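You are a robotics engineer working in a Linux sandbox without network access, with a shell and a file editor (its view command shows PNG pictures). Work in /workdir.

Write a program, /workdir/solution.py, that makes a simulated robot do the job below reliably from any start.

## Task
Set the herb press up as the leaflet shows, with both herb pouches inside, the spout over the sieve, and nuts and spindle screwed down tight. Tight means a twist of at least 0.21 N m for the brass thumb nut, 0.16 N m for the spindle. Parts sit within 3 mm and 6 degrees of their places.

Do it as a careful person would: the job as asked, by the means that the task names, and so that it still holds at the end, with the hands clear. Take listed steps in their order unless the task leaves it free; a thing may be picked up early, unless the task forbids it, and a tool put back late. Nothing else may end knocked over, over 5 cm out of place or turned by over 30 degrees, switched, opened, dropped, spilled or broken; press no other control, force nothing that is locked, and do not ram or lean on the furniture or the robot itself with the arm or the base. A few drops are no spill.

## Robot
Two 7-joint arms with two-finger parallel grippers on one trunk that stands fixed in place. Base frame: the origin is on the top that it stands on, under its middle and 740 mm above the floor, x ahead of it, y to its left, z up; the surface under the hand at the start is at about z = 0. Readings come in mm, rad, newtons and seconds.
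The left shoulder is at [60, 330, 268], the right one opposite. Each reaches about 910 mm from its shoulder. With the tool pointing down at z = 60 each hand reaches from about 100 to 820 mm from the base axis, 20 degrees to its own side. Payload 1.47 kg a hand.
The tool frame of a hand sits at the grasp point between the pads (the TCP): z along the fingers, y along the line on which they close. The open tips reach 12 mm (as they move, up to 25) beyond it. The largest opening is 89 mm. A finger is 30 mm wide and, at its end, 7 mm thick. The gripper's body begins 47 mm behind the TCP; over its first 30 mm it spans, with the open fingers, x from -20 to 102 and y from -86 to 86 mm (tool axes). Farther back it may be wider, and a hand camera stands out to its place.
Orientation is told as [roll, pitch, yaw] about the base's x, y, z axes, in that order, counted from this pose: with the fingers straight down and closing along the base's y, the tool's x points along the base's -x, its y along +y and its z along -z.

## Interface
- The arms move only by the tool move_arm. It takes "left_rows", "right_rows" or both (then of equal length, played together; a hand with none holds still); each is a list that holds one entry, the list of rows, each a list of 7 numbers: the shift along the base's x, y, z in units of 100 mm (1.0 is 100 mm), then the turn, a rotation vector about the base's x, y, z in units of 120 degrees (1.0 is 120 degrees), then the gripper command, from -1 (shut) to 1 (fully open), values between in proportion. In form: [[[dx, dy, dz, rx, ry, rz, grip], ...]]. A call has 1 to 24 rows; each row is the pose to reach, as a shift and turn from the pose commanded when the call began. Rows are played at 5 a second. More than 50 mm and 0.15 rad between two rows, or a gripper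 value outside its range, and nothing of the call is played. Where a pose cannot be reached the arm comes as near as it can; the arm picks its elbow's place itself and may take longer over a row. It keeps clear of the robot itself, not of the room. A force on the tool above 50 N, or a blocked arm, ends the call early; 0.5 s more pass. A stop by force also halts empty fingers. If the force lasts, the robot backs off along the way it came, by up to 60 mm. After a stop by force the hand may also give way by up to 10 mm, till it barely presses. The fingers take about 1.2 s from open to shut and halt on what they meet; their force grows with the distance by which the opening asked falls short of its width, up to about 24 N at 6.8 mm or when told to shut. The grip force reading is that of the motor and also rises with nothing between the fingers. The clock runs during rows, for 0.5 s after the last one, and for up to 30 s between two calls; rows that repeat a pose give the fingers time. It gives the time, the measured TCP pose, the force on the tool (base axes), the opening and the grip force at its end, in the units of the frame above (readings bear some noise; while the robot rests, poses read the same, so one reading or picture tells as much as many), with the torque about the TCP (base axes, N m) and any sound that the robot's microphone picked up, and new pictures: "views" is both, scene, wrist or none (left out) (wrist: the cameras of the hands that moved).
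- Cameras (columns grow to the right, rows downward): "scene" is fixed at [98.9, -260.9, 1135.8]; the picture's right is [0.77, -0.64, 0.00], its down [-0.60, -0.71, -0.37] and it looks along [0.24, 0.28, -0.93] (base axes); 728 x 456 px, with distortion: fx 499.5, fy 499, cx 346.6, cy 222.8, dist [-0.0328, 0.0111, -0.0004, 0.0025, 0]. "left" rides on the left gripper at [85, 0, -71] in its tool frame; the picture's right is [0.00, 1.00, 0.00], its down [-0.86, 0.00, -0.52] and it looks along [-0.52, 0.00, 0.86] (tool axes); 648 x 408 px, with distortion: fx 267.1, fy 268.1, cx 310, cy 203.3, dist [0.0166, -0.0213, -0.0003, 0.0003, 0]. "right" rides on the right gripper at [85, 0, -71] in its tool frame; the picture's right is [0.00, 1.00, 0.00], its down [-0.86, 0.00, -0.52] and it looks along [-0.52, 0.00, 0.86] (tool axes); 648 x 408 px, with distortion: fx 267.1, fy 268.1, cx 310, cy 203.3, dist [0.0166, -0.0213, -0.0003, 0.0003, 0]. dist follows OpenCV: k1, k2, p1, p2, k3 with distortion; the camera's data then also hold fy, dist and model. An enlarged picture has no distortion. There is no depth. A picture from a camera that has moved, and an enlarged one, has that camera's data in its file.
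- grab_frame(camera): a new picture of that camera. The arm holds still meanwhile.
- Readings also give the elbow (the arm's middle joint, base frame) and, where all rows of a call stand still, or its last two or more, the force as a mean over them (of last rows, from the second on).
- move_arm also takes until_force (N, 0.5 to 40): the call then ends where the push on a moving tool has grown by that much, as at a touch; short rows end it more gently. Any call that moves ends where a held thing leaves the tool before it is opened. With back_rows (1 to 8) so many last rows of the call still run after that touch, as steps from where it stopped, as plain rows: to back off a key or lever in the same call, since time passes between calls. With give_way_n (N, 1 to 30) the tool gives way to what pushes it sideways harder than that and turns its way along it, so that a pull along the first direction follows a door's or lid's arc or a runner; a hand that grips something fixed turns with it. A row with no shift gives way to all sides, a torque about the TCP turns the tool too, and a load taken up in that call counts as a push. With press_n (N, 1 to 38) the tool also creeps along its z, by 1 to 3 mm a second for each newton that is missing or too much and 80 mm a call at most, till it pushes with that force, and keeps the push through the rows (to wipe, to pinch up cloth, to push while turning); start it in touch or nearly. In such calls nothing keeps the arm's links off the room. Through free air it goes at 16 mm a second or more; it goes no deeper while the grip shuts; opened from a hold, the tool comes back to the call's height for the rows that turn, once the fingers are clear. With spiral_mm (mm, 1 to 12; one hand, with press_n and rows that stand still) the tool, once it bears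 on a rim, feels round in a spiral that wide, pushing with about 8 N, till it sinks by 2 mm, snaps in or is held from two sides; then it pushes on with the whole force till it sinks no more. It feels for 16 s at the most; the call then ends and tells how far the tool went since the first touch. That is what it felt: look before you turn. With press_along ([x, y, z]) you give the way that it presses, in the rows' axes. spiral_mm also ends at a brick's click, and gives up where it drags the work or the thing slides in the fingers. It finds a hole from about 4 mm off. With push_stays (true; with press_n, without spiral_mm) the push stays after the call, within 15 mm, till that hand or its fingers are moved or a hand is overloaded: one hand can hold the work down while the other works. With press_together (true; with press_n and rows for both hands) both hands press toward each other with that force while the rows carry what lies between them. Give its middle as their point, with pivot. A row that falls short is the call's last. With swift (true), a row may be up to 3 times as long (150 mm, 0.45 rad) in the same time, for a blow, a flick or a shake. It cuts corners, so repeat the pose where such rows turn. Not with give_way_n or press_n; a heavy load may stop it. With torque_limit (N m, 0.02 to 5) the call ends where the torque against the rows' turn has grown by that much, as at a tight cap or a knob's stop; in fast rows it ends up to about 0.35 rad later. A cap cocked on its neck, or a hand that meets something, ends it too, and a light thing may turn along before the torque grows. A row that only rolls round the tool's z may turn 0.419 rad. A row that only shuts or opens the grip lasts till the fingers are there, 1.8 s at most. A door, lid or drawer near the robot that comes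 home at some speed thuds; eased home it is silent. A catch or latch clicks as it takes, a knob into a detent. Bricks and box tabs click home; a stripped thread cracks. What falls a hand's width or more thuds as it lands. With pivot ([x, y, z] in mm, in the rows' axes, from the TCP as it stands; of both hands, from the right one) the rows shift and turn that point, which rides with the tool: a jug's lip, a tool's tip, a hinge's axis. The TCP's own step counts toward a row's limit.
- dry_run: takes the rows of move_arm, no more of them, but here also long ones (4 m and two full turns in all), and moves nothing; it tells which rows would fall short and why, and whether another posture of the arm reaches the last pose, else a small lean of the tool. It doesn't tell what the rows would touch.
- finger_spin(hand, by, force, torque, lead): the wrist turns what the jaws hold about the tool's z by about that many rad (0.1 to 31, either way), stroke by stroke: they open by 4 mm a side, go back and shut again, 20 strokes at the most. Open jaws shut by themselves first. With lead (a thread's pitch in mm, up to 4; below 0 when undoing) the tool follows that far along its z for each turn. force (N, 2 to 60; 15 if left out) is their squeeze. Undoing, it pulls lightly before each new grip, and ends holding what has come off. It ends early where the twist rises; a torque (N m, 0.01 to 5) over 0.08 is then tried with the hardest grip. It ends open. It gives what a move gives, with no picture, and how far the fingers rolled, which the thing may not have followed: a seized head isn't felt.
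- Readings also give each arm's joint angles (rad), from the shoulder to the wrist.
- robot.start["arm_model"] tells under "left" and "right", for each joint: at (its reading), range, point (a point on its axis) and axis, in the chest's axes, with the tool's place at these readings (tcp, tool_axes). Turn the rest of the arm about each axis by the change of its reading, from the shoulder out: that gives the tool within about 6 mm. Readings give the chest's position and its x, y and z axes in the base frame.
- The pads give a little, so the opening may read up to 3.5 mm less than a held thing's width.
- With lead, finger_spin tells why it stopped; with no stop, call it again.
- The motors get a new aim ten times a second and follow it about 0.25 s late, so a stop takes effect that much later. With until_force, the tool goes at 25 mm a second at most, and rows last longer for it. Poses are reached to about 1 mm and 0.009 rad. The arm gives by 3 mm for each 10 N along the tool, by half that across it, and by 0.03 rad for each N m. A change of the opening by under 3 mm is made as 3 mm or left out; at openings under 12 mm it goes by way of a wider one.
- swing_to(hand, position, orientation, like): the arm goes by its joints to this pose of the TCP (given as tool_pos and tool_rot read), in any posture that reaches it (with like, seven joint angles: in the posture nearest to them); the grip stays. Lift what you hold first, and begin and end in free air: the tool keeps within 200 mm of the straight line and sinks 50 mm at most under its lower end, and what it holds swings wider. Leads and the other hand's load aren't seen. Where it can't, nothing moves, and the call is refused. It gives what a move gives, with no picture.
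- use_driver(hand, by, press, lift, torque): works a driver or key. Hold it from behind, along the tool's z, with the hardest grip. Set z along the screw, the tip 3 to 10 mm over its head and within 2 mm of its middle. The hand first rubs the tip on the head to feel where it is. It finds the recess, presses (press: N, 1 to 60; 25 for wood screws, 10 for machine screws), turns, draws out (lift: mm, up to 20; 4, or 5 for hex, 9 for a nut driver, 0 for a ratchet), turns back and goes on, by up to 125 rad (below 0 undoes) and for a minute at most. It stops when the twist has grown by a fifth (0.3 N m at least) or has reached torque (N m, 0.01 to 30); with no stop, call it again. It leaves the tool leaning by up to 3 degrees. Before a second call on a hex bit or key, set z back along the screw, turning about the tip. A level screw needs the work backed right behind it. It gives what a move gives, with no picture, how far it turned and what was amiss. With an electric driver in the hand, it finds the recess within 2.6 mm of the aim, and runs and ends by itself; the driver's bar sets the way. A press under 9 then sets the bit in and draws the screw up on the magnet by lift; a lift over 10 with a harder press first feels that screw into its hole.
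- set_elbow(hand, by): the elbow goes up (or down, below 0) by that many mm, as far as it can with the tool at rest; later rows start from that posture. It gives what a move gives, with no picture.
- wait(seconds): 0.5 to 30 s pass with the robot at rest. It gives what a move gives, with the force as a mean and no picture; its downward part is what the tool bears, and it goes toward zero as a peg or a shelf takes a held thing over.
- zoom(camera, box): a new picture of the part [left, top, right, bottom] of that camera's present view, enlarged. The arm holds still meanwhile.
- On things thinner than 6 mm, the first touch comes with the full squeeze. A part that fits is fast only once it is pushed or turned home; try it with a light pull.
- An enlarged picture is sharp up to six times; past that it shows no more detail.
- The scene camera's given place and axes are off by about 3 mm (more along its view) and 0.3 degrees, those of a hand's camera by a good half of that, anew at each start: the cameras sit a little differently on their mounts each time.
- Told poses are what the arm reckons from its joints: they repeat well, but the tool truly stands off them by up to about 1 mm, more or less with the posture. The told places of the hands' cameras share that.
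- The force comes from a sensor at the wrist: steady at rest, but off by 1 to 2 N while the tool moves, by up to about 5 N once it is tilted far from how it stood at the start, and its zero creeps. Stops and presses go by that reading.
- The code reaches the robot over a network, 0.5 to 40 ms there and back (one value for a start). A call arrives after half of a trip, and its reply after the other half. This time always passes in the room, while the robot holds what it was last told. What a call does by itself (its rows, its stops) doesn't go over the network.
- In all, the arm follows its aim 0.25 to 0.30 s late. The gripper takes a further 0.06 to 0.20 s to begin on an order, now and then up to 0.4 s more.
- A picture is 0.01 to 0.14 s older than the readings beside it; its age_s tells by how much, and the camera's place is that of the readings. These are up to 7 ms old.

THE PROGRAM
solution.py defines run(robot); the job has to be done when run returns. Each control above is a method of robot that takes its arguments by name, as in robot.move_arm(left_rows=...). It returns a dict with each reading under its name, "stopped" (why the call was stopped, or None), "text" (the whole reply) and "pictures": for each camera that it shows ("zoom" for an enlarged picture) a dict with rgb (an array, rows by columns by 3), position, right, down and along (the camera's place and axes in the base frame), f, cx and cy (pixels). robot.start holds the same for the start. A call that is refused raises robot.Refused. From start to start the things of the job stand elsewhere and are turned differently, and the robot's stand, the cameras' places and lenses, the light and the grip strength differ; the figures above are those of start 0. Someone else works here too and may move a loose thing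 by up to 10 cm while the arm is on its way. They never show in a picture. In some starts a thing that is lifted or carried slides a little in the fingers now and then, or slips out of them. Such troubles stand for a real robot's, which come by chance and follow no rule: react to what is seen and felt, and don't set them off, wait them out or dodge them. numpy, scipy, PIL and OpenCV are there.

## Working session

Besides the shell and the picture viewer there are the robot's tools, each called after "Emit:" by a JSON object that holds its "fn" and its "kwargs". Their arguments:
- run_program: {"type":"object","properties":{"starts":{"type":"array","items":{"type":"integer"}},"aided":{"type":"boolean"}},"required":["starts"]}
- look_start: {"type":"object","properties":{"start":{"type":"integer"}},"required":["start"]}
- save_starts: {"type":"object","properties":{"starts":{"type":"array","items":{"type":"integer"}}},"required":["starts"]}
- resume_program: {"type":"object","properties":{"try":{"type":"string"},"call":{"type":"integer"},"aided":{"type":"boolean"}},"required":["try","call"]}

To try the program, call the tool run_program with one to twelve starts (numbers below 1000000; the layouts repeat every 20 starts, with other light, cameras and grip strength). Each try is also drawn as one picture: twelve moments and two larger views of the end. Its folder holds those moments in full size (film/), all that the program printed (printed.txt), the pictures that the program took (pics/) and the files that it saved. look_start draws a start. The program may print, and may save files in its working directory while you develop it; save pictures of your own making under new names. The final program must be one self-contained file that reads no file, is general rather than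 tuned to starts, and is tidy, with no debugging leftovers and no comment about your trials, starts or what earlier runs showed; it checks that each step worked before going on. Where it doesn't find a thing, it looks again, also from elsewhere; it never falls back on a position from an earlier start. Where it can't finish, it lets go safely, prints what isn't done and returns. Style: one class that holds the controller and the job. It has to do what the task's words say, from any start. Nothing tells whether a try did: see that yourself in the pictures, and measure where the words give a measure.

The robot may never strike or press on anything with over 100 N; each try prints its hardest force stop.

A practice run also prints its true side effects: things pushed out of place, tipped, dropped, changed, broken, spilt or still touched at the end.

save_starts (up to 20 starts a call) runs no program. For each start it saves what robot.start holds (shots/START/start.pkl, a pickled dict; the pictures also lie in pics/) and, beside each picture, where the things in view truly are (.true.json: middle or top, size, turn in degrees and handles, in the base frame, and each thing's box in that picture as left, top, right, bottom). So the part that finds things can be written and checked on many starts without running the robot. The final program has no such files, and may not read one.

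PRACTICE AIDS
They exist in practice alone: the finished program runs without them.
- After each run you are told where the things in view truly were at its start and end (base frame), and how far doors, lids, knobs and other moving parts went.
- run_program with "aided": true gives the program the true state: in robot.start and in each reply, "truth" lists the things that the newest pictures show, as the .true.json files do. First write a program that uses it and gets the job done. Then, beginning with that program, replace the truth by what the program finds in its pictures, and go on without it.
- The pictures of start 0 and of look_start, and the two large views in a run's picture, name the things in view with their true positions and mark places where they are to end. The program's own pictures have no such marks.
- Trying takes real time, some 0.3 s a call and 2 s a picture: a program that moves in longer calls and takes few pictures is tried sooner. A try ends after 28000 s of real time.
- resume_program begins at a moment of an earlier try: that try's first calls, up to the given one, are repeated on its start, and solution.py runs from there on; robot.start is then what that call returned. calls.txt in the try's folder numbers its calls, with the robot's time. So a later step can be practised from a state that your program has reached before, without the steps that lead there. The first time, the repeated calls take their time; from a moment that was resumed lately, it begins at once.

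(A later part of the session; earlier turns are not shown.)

View /workdir/dev/a.png

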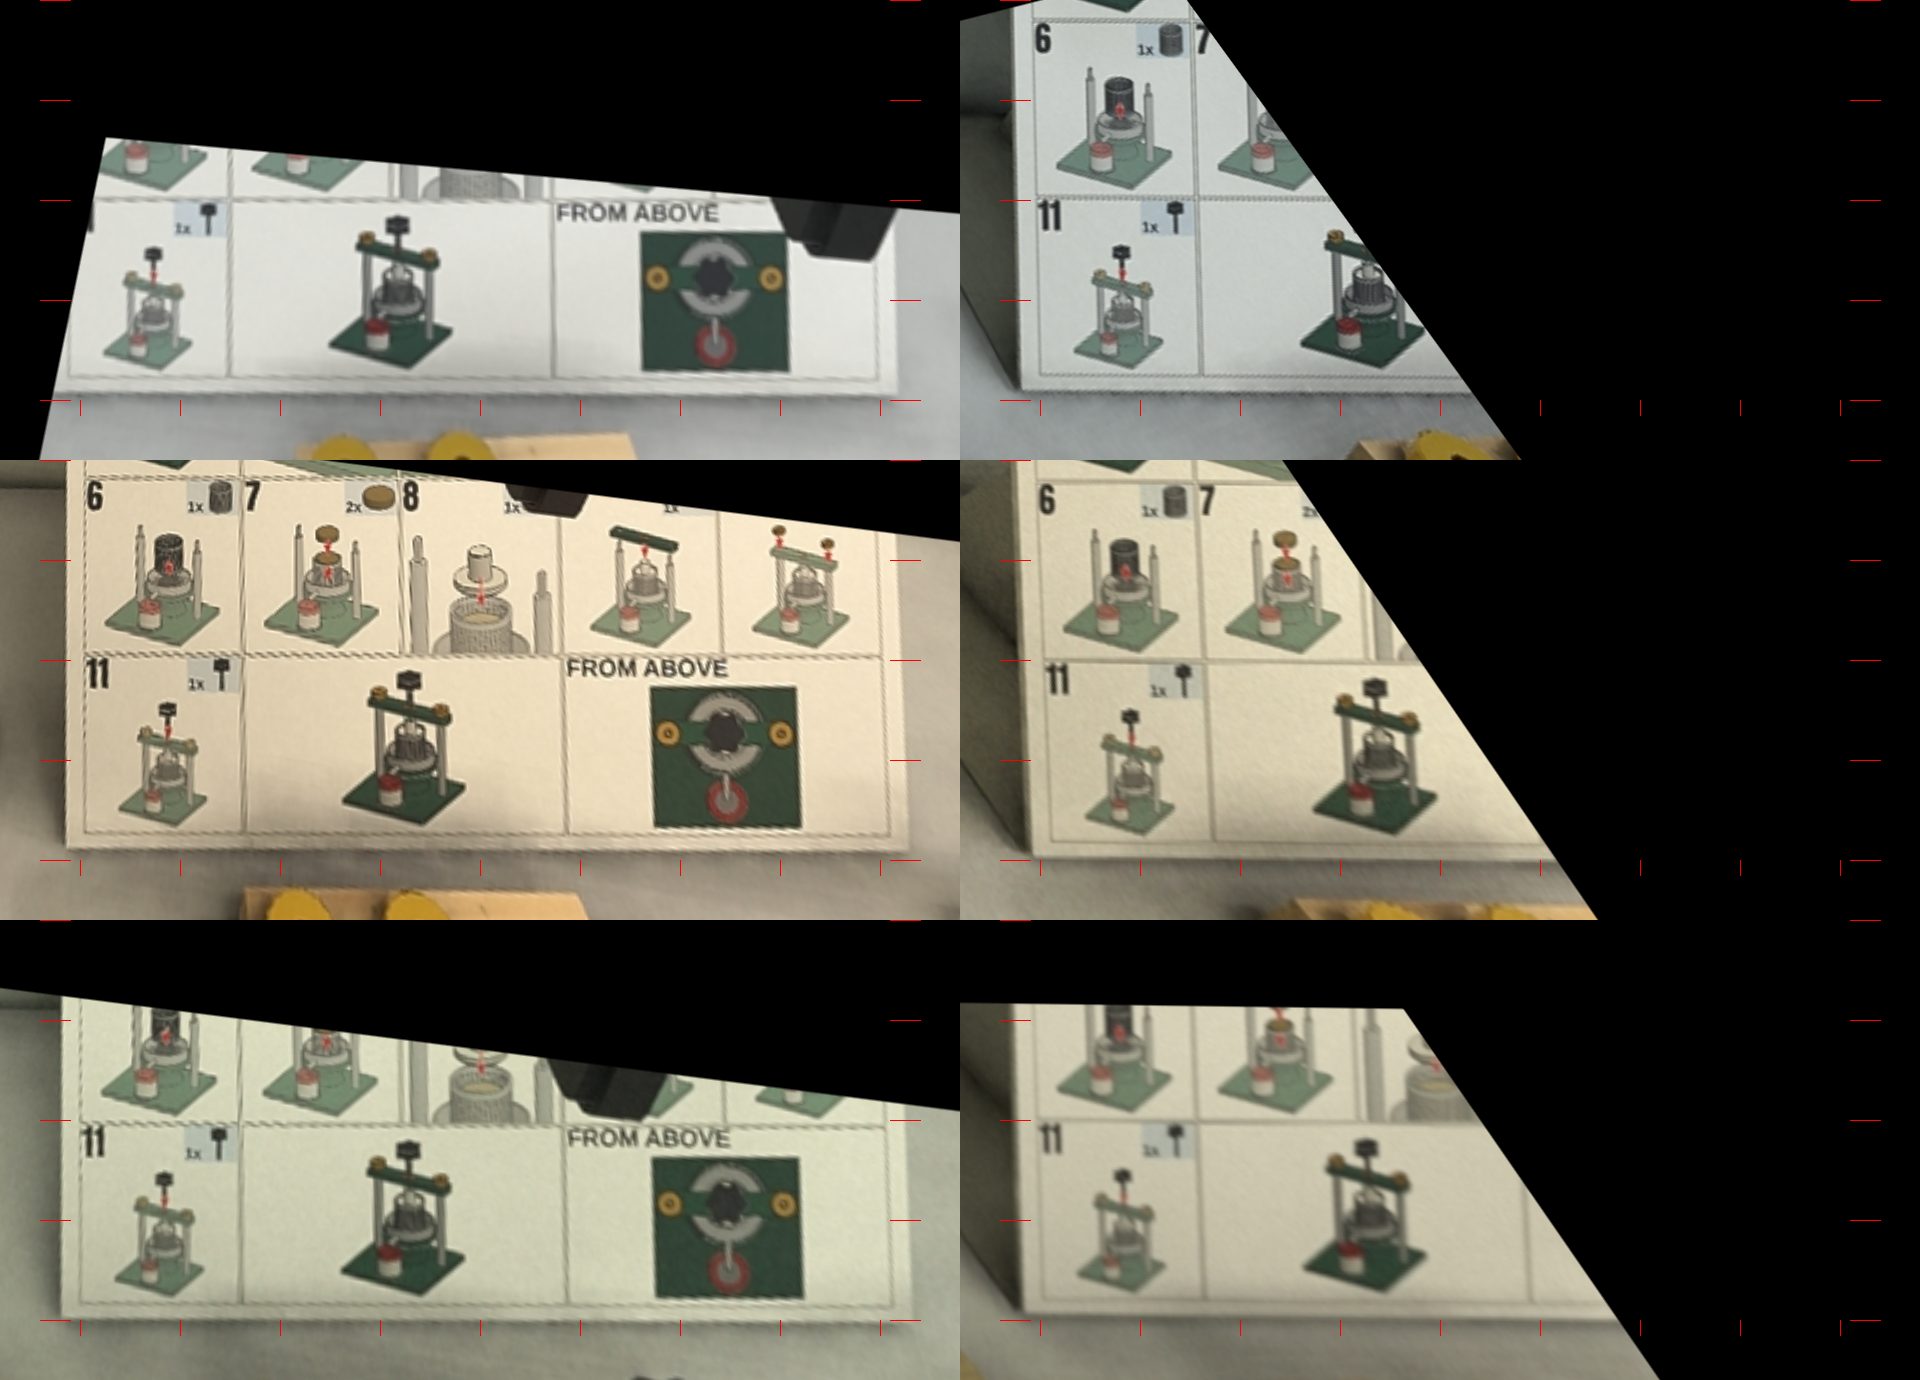

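```bash
cd /workdir; ls; ls src dev runs; cat src/00_head.py src/10_vision.py
```

```text
dev
pics
runs
shots
solution.py
src
start0
dev:
a.png
b.png
base0.py
c.png
d.png
data.py
ev_survey.py
fake.py
geo.py
geo1.py
geo2.py
geo3.py
geo4.py
geo5.py
geo6.py
geo7.py
geo8.py
lay.py
ml.pkl
mont.py
mr.pkl
ovl.py
room.py
sc0.png
sc12.png
sc16.png
sc4.png
sc8.png
t_survey.py
tail_common.py
tri.py
vz.py

runs:
002_start5
003_start5
004_start19
005_start1
006_start0
006_start11
006_start12
006_start16
006_start3
006_start8
007_start0
007_start1
007_start11
007_start12
007_start16
007_start17
007_start2
007_start3
007_start4
007_start6
007_start8
007_start9

src:
00_head.py
10_vision.py
12_shapes.py
20_arm.py
import functools
import itertools
from types import SimpleNamespace as Rec

import cv2
import numpy as np
from scipy import ndimage
from scipy.spatial.transform import Rotation

HANDS = ("left", "right")
OTHER = {"left": "right", "right": "left"}
UP = np.array([0.0, 0.0, 1.0])
DOWNWARD = np.diag([-1.0, 1.0, -1.0])       # tool axes at roll = pitch = yaw = 0
FULL_OPENING = 89.0

# Balls that cover the right arm with all joints at zero: link, x, y, z from the shoulder, radius.
# The left arm is its mirror image.
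ARM_BALLS = np.array([
    (0, 0, 0, -230, 62), (0, 0, 0, -160, 52), (1, 0, 0, -80, 52), (1, 0, 15, 0, 60),
    (2, 0, 85, 0, 60), (2, 0, 85, 60, 54), (2, 0, 55, 125, 58), (2, 0, 0, 150, 54), (2, 0, 0, 195, 50),
    (3, 25, 0, 245, 52), (3, 52, 5, 293, 60), (4, 52, -85, 293, 56), (4, 25, -85, 345, 50),
    (4, -10, -50, 400, 56), (4, -25, 0, 420, 52), (4, -25, 0, 470, 47), (5, -25, -15, 520, 48),
    (5, -25, -55, 575, 44), (5, -25, -60, 635, 46), (6, -25, 0, 635, 50), (6, -101, 0, 625, 50),
    (6, -101, 0, 690, 42)], float)
HAND_BALLS = np.array([(0, 0, -90, 90), (0, 0, -20, 70), (85, 0, -85, 40)], float)
ARM_MARGIN = 14.0
SWIVELS = (0.0, 0.45, -0.45, 0.9, -0.9)


def turn(vector):
    """Rotation matrix of a rotation vector."""
    return Rotation.from_rotvec(vector).as_matrix()


def yawed(angle):
    return turn(UP * angle)


def turn_between(first, second):
    """Rotation vector that takes the first axes to the second."""
    return Rotation.from_matrix(second @ np.swapaxes(first, -1, -2)).as_rotvec()


def pose(axes, origin):
    matrix = np.eye(4)
    matrix[:3, :3], matrix[:3, 3] = axes, origin
    return matrix


def shifted(matrix, shift):
    return pose(matrix[:3, :3], matrix[:3, 3] + shift)


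def apply(matrix, points):
    return np.asarray(points, float) @ matrix[:3, :3].T + matrix[:3, 3]


def box(xs, ys, zs, frame=np.eye(4)):
    spans = np.array([xs, ys, zs], float)
    return Rec(round=False, bore=0, frame=frame @ pose(np.eye(3), spans.mean(1)), half=np.ptp(spans, axis=1) / 2)


def cylinder(radius, zs, x=0, y=0, bore=0, frame=np.eye(4)):
    solid = box((x - radius, x + radius), (y - radius, y + radius), zs, frame)
    solid.round, solid.bore = True, bore
    return solid


def placed(matrix, solids):
    return [Rec(**{**vars(solid), "frame": matrix @ solid.frame}) for solid in solids]


def distance_to(solid, points):
    """Signed distance of points from a box or cylinder."""
    local = np.abs((points - solid.frame[:3, 3]) @ solid.frame[:3, :3])
    x, y, z = local[..., 0], local[..., 1], local[..., 2] - solid.half[2]
    if solid.round:
        radius = np.hypot(x, y)
        x = np.maximum(radius - solid.half[0], solid.bore - radius if solid.bore else -np.inf)
        return np.hypot(np.maximum(x, 0), np.maximum(z, 0)) + np.minimum(np.maximum(x, z), 0)
    x, y = x - solid.half[0], y - solid.half[1]
    outside = np.sqrt(np.maximum(x, 0) ** 2 + np.maximum(y, 0) ** 2 + np.maximum(z, 0) ** 2)
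    return outside + np.minimum(np.maximum(np.maximum(x, y), z), 0)


def surface_points(solid, step):
    """Points on the edges and faces of a solid, about step apart."""
    ticks = [np.linspace(-h, h, int(np.ceil(2 * h / step)) + 1) for h in solid.half]
    if solid.round:
        angles = np.linspace(0, 2 * np.pi, max(8, 3 * len(ticks[0])), endpoint=False)
        points = np.array([(solid.half[0] * np.cos(a), solid.half[0] * np.sin(a), z)
                           for a in angles for z in ticks[2]])
    else:
        points = np.array(list(itertools.product(*ticks)))
        points = points[np.isclose(np.abs(points), solid.half).any(1)]
    return apply(solid.frame, points)


def tip_reach(opening):
    """How far the finger tips stand beyond the TCP: they swing on 55 mm links."""
    return np.sqrt(55.0 ** 2 - (opening / 2 - 9) ** 2) - 30.0


def hand_solids(opening):
    """The hand in tool axes; the two finger ends come first."""
    inner, tip = opening / 2, tip_reach(opening)
    layers = [(15, inner, inner + 7, tip - 12, tip), (15, inner, inner + 14, tip - 45, tip - 12),
              (19, inner / 2, inner + 26, -60, tip - 45), (10, 40, inner / 2 + 64, -88, -42)]
    fingers = [box((-x, x), (side * y0, side * y1), (z0, z1)) for x, y0, y1, z0, z1 in layers for side in (1, -1)]
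    return fingers + [box((-21, 21), (-54, 54), (-78, -47)), box((-32, 32), (-52, 52), (-150, -78)),
                      cylinder(42, (-180, -120)), box((-62, -30), (-19, 19), (-126, -90)),
                      box((74, 114), (-17, 17), (-104, -62)), box((30, 80), (-8, 8), (-140, -90))]



@functools.cache
def hand_points(opening):
    return [surface_points(solid, 11 if i < 4 else 24) for i, solid in enumerate(hand_solids(opening))]


# ---------------------------------------------------------------------- models and pictures

def strokes(points, directions):
    """Edge points, each with a second point a little farther along the edge."""
    return np.stack([points, points + 0.1 * directions / np.linalg.norm(directions, axis=-1, keepdims=True)])


def ring(radius, z, x=0, y=0, lobes=0.0):
    angles = np.linspace(0, 2 * np.pi, int(np.clip(2.6 * radius, 14, 90)), endpoint=False) + [[0], [1e-3]]
    radii = radius + lobes * np.cos(6 * angles)
    points = np.stack([x + radii * np.cos(angles), y + radii * np.sin(angles), np.full_like(angles, z)], -1)
    return strokes(points[0], points[1] - points[0])


def line(start, end):
    span = np.subtract(end, start)
    count = int(np.clip(np.linalg.norm(span) / 3, 2, 30))
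    return strokes(start + span * ((np.arange(count) + 0.5) / count)[:, None], span)


def rectangle(xs, ys, z):
    corners = [(xs[0], ys[0], z), (xs[1], ys[0], z), (xs[1], ys[1], z), (xs[0], ys[1], z)]
    return np.hstack([line(corners[i - 1], corners[i]) for i in range(4)])


def chord(start, ray, radius):
    """Where rays enter and leave an endless cylinder about the z axis."""
    a, b = (ray[:, :2] ** 2).sum(1) + 1e-12, (start[:, :2] * ray[:, :2]).sum(1)
    square = b * b - a * ((start[:, :2] ** 2).sum(1) - radius ** 2)
    half = np.where(square > 0, np.sqrt(np.abs(square)) / a, -np.inf)
    return -b / a - half, -b / a + half


def hidden(solids, points, eye, grow):
    """Which points the solids, grown by so much, hide from the eye."""
    result = np.zeros(len(points), bool)
    for solid in solids:
        start, ray = (points - solid.frame[:3, 3]) @ solid.frame[:3, :3], (eye - points) @ solid.frame[:3, :3]
        half = solid.half + grow
        cuts = (np.array([-half, half])[:, None] - start) / (ray + 1e-12)
        near, far = np.maximum(cuts.min(0).max(1), 0), np.minimum(cuts.max(0).min(1), 1)
        if solid.round:
            first, last = chord(start, ray, half[0])
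            near, far = np.maximum(near, first), np.minimum(far, last)
        if solid.bore:
            first, last = chord(start, ray, solid.bore - grow)
            far[(first <= near) & (last >= far)] = -1
        result |= near < far
    return result


def make_shot(picture, mount, screens):
    """A picture with its camera, its colours (brightness, red, yellow) and the directions of its edges."""
    axes = Rotation.from_matrix(np.array([picture[key] for key in ("right", "down", "along")]).T).as_matrix()
    rgb = picture["rgb"].astype(np.float32)
    image = cv2.GaussianBlur(np.log(rgb + 25), (0, 0), 0.9)
    colour = np.log(cv2.GaussianBlur(rgb, (0, 0), 0.8) + 10) @ np.float32([[1 / 3, 1, 0], [1 / 3, -1, 1], [1 / 3, 0, -1]])
    grey = (np.abs(colour[..., 1]) < 0.17) & (np.abs(colour[..., 2] - 0.05) < 0.22) & (colour[..., 0] > 4.2)
    colour -= np.median(colour[grey][::7], axis=0) if grey.sum() > 1000 else np.float32([5, 0, 0.05])
    gx, gy = (cv2.Sobel(image, cv2.CV_32F, *order, scale=1 / 8) for order in ((1, 0), (0, 1)))
    power = (gx * gx + gy * gy).sum(2)
    field = np.dstack([(gx * gx - gy * gy).sum(2), 2 * (gx * gy).sum(2)])
    soft = sum((cv2.GaussianBlur(slope, (0, 0), 3) ** 2).sum(2) for slope in (gx, gy))
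    sharp = (power - soft).clip(0) / (power + 5 * np.median(power) + 6e-5)
    field *= (sharp / (power + 1e-9))[..., None]
    areas = [(-2 * colour[..., 0] - 0.9).clip(0, 1), cv2.GaussianBlur((np.sqrt(power) / 0.12).clip(0, 1) * sharp, (0, 0), 1.2)]
    told = pose(axes, picture["position"])
    return Rec(told=told, camera=told @ mount, focal=picture["f"], centre=np.array([picture["cx"], picture["cy"]]),
               size=np.array(image.shape[1::-1]), image=image, colour=colour, field=field, areas=areas,
               screens=screens)


def project(shot, points):
    local = (points - shot.camera[:3, 3]) @ shot.camera[:3, :3]
    return local[..., :2] / np.maximum(local[..., 2:], 1e-3) * shot.focal + shot.centre


def in_view(shot, points, screens=()):
    pixels = project(shot, points)
    seen = ((pixels > 2) & (pixels < shot.size - 3)).all(1)
    seen[seen] = ~hidden([*shot.screens, *screens], points[seen], shot.camera[:3, 3], 0.8)
    return seen


def sample(image, pixels):
    """Values of the image at a table of pixels."""
    return np.concatenate([cv2.remap(image, part, None, cv2.INTER_LINEAR)
                           for part in np.array_split(pixels.astype(np.float32), len(pixels) // 30000 + 1)])


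def visible_edges(shot, shape, place, screens=()):
    """The shape's edges that show in the picture, and what share they are of those that face the camera."""
    eye = apply(np.linalg.inv(place), shot.camera[:3, 3])
    edges = list(shape.edges)
    for solid in shape.sides:
        x, y, _ = apply(np.linalg.inv(solid.frame), eye)
        radius, _, half = solid.half
        for sign in (1, -1) if np.hypot(x, y) > radius else ():
            angle = np.arctan2(y, x) + sign * np.arccos(radius / np.hypot(x, y))
            x0, y0 = radius * np.cos(angle), radius * np.sin(angle)
            edges.append(apply(solid.frame, line((x0, y0, -half), (x0, y0, half))))
    edges = np.hstack(edges)
    edges = edges[:, ~hidden(shape.solids, edges[0], eye, -0.35)]
    seen = in_view(shot, apply(place, edges[0]), screens)
    return edges[:, seen], seen.mean()


def edge_score(shot, edges, shifts, blur=0.0):
    """How well the picture's edges follow these (-1 to 1), for each shift of them; blur is in mm."""
    first, second = project(shot, edges)
    angle = 2 * np.arctan2(*(second - first).T[::-1])
    spread = blur * shot.focal / np.linalg.norm(edges[0].mean(0) - shot.camera[:3, 3])
    field = cv2.GaussianBlur(shot.field, (0, 0), spread) if spread > 1 else shot.field
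    values = sample(field, project(shot, edges[0] + shifts[:, None]))
    return -(values[..., 0] * np.cos(angle) + values[..., 1] * np.sin(angle)).mean(1)


def colour_score(shot, shape, points):
    """How well the picture has the shape's colour (0 to 1) at each row of points."""
    values = sample(shot.colour, project(shot, points))
    outside = np.maximum(shape.colour[0] - values, values - shape.colour[1]).clip(0) / [0.2, 0.05, 0.08]
    return np.exp(-(outside ** 2).sum(2)).mean(1)


def area_score(shot, shape, place, shifts, screens):
    """How dark and how ribbed the picture is where the shape is so (0 to 1), for each shift."""
    total = np.zeros(len(shifts))
    for image, points in zip(shot.areas, shape.areas):
        points = apply(place, points)
        seen = in_view(shot, points, screens)
        values = sample(image, project(shot, points + shifts[:, None]))
        total += np.where(seen, values, 0.4).mean(1) / 2
    return total


def grid(reach, step):
    """Shifts along x, y and z within the given reach for each."""
    ticks = [np.arange(-(r // step), r // step + 1) * step for r in reach]
    return np.stack(np.meshgrid(*ticks, indexing="ij"), -1).reshape(-1, 3)


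def search(shot, shape, places, reach, step, screens=()):
    """The best of the places, each tried all over a grid."""
    shifts, best, best_score = grid(reach, step), places[0], -np.inf
    for place in places:
        edges, _ = visible_edges(shot, shape, place, screens)
        if edges.shape[1] > 10:
            scores = edge_score(shot, apply(place, edges), shifts, step / 3)
            scores += area_score(shot, shape, place, shifts, screens)
            if scores.max() > best_score:
                best, best_score = shifted(place, shifts[scores.argmax()]), scores.max()
    return best


def nearest_edges(shot, edges, reach):
    """For each edge point: its normal in the picture, how far off the picture's edge lies and if there is one."""
    first, second = project(shot, edges)
    along = (second - first) / np.linalg.norm(second - first, axis=1, keepdims=True).clip(1e-9)
    normal = along[:, ::-1] * [1, -1]
    ticks = np.arange(-reach - 1, reach + 1.1, 0.5)
    across = first[:, None] + ticks[:, None] * normal[:, None]
    profile = sum(sample(shot.image, across + side * along[:, None]) for side in (-1.5, 0, 1.5)) / 3
    slope = np.linalg.norm(profile[:, 2:] - profile[:, :-2], axis=2)
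    before, middle, after, ticks = slope[:, :-2], slope[:, 1:-1], slope[:, 2:], ticks[2:-2]
    worth = ((middle >= before) & (middle > after)) * np.minimum(middle, 0.08) * np.exp(-1.4 * (ticks / reach) ** 2)
    pick = np.arange(len(first)), worth.argmax(1)
    bend = np.minimum(before[pick] - 2 * middle[pick] + after[pick], -1e-9)
    found = (worth[pick] > 0) & (middle[pick] > 0.016)
    return normal, np.where(found, ticks[pick[1]] + 0.25 * (before[pick] - after[pick]) / bend, 0), found


def fit(shots, shape, place, spread, screens=(), mount_spread=(1e-4,) * 6):
    """Fit the shape's place to the pictures' edges; spread is how far it may be off (x, y, z, then turns).

    With mount_spread the camera's seat on the hand is fitted as well, and the shots' cameras follow it.
    """
    middle = apply(place, shape.middle)
    prior = 1 / np.array([*spread, *mount_spread]) ** 2
    start, cameras, change = place, [shot.camera for shot in shots], np.zeros(12)
    for reach in (5, 3.5, 2.5, 2, 1.5):
        rates, misses = [np.zeros((0, 12))], [np.zeros(0)]
        for shot in shots:
            edges = apply(place, visible_edges(shot, shape, place, screens)[0])
            if edges.shape[1]:
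                normal, offset, found = nearest_edges(shot, edges, reach)
                local = apply(np.linalg.inv(shot.camera), edges[0])
                push = np.column_stack([normal, -(normal * local[:, :2]).sum(1) / local[:, 2]])
                push *= shot.focal / local[:, 2:]
                world = push @ shot.camera[:3, :3].T
                rates.append(np.hstack([world, np.cross(edges[0] - middle, world), -push, -np.cross(local, push)])[found])
                misses.append(offset[found])
        rates, misses, step = np.vstack(rates), np.concatenate(misses), np.zeros(12)
        for _ in range(6):
            weights = 0.3 / (1 + ((misses - rates @ step) / (reach / 2.5)) ** 2) ** 2
            step = np.linalg.solve(rates.T @ (rates * weights[:, None]) + np.diag(prior),
                                   rates.T @ (weights * misses) - prior * change)
        change += step
        axes = turn(change[3:6])
        place = pose(axes, middle + change[:3] - axes @ middle) @ start
        for shot, camera in zip(shots, cameras):
            shot.camera = camera @ pose(turn(change[9:]), change[6:9])
    return place


def judge(shot, shape, place, screens=()):
    """How well the picture bears out the shape at that place (0 to 1), and how much of it is in view."""
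    edges, share = visible_edges(shot, shape, place, screens)
    if edges.shape[1] < 12:
        return 0.0, 0.0
    edges = apply(place, edges)
    still = np.zeros((1, 3))
    score = np.sqrt(nearest_edges(shot, edges, 1.5)[2].mean() * edge_score(shot, edges, still)[0].clip(0))
    if shape.areas:
        score = (score + area_score(shot, shape, place, still, screens)[0]) / 1.8
    return float(score), share
```

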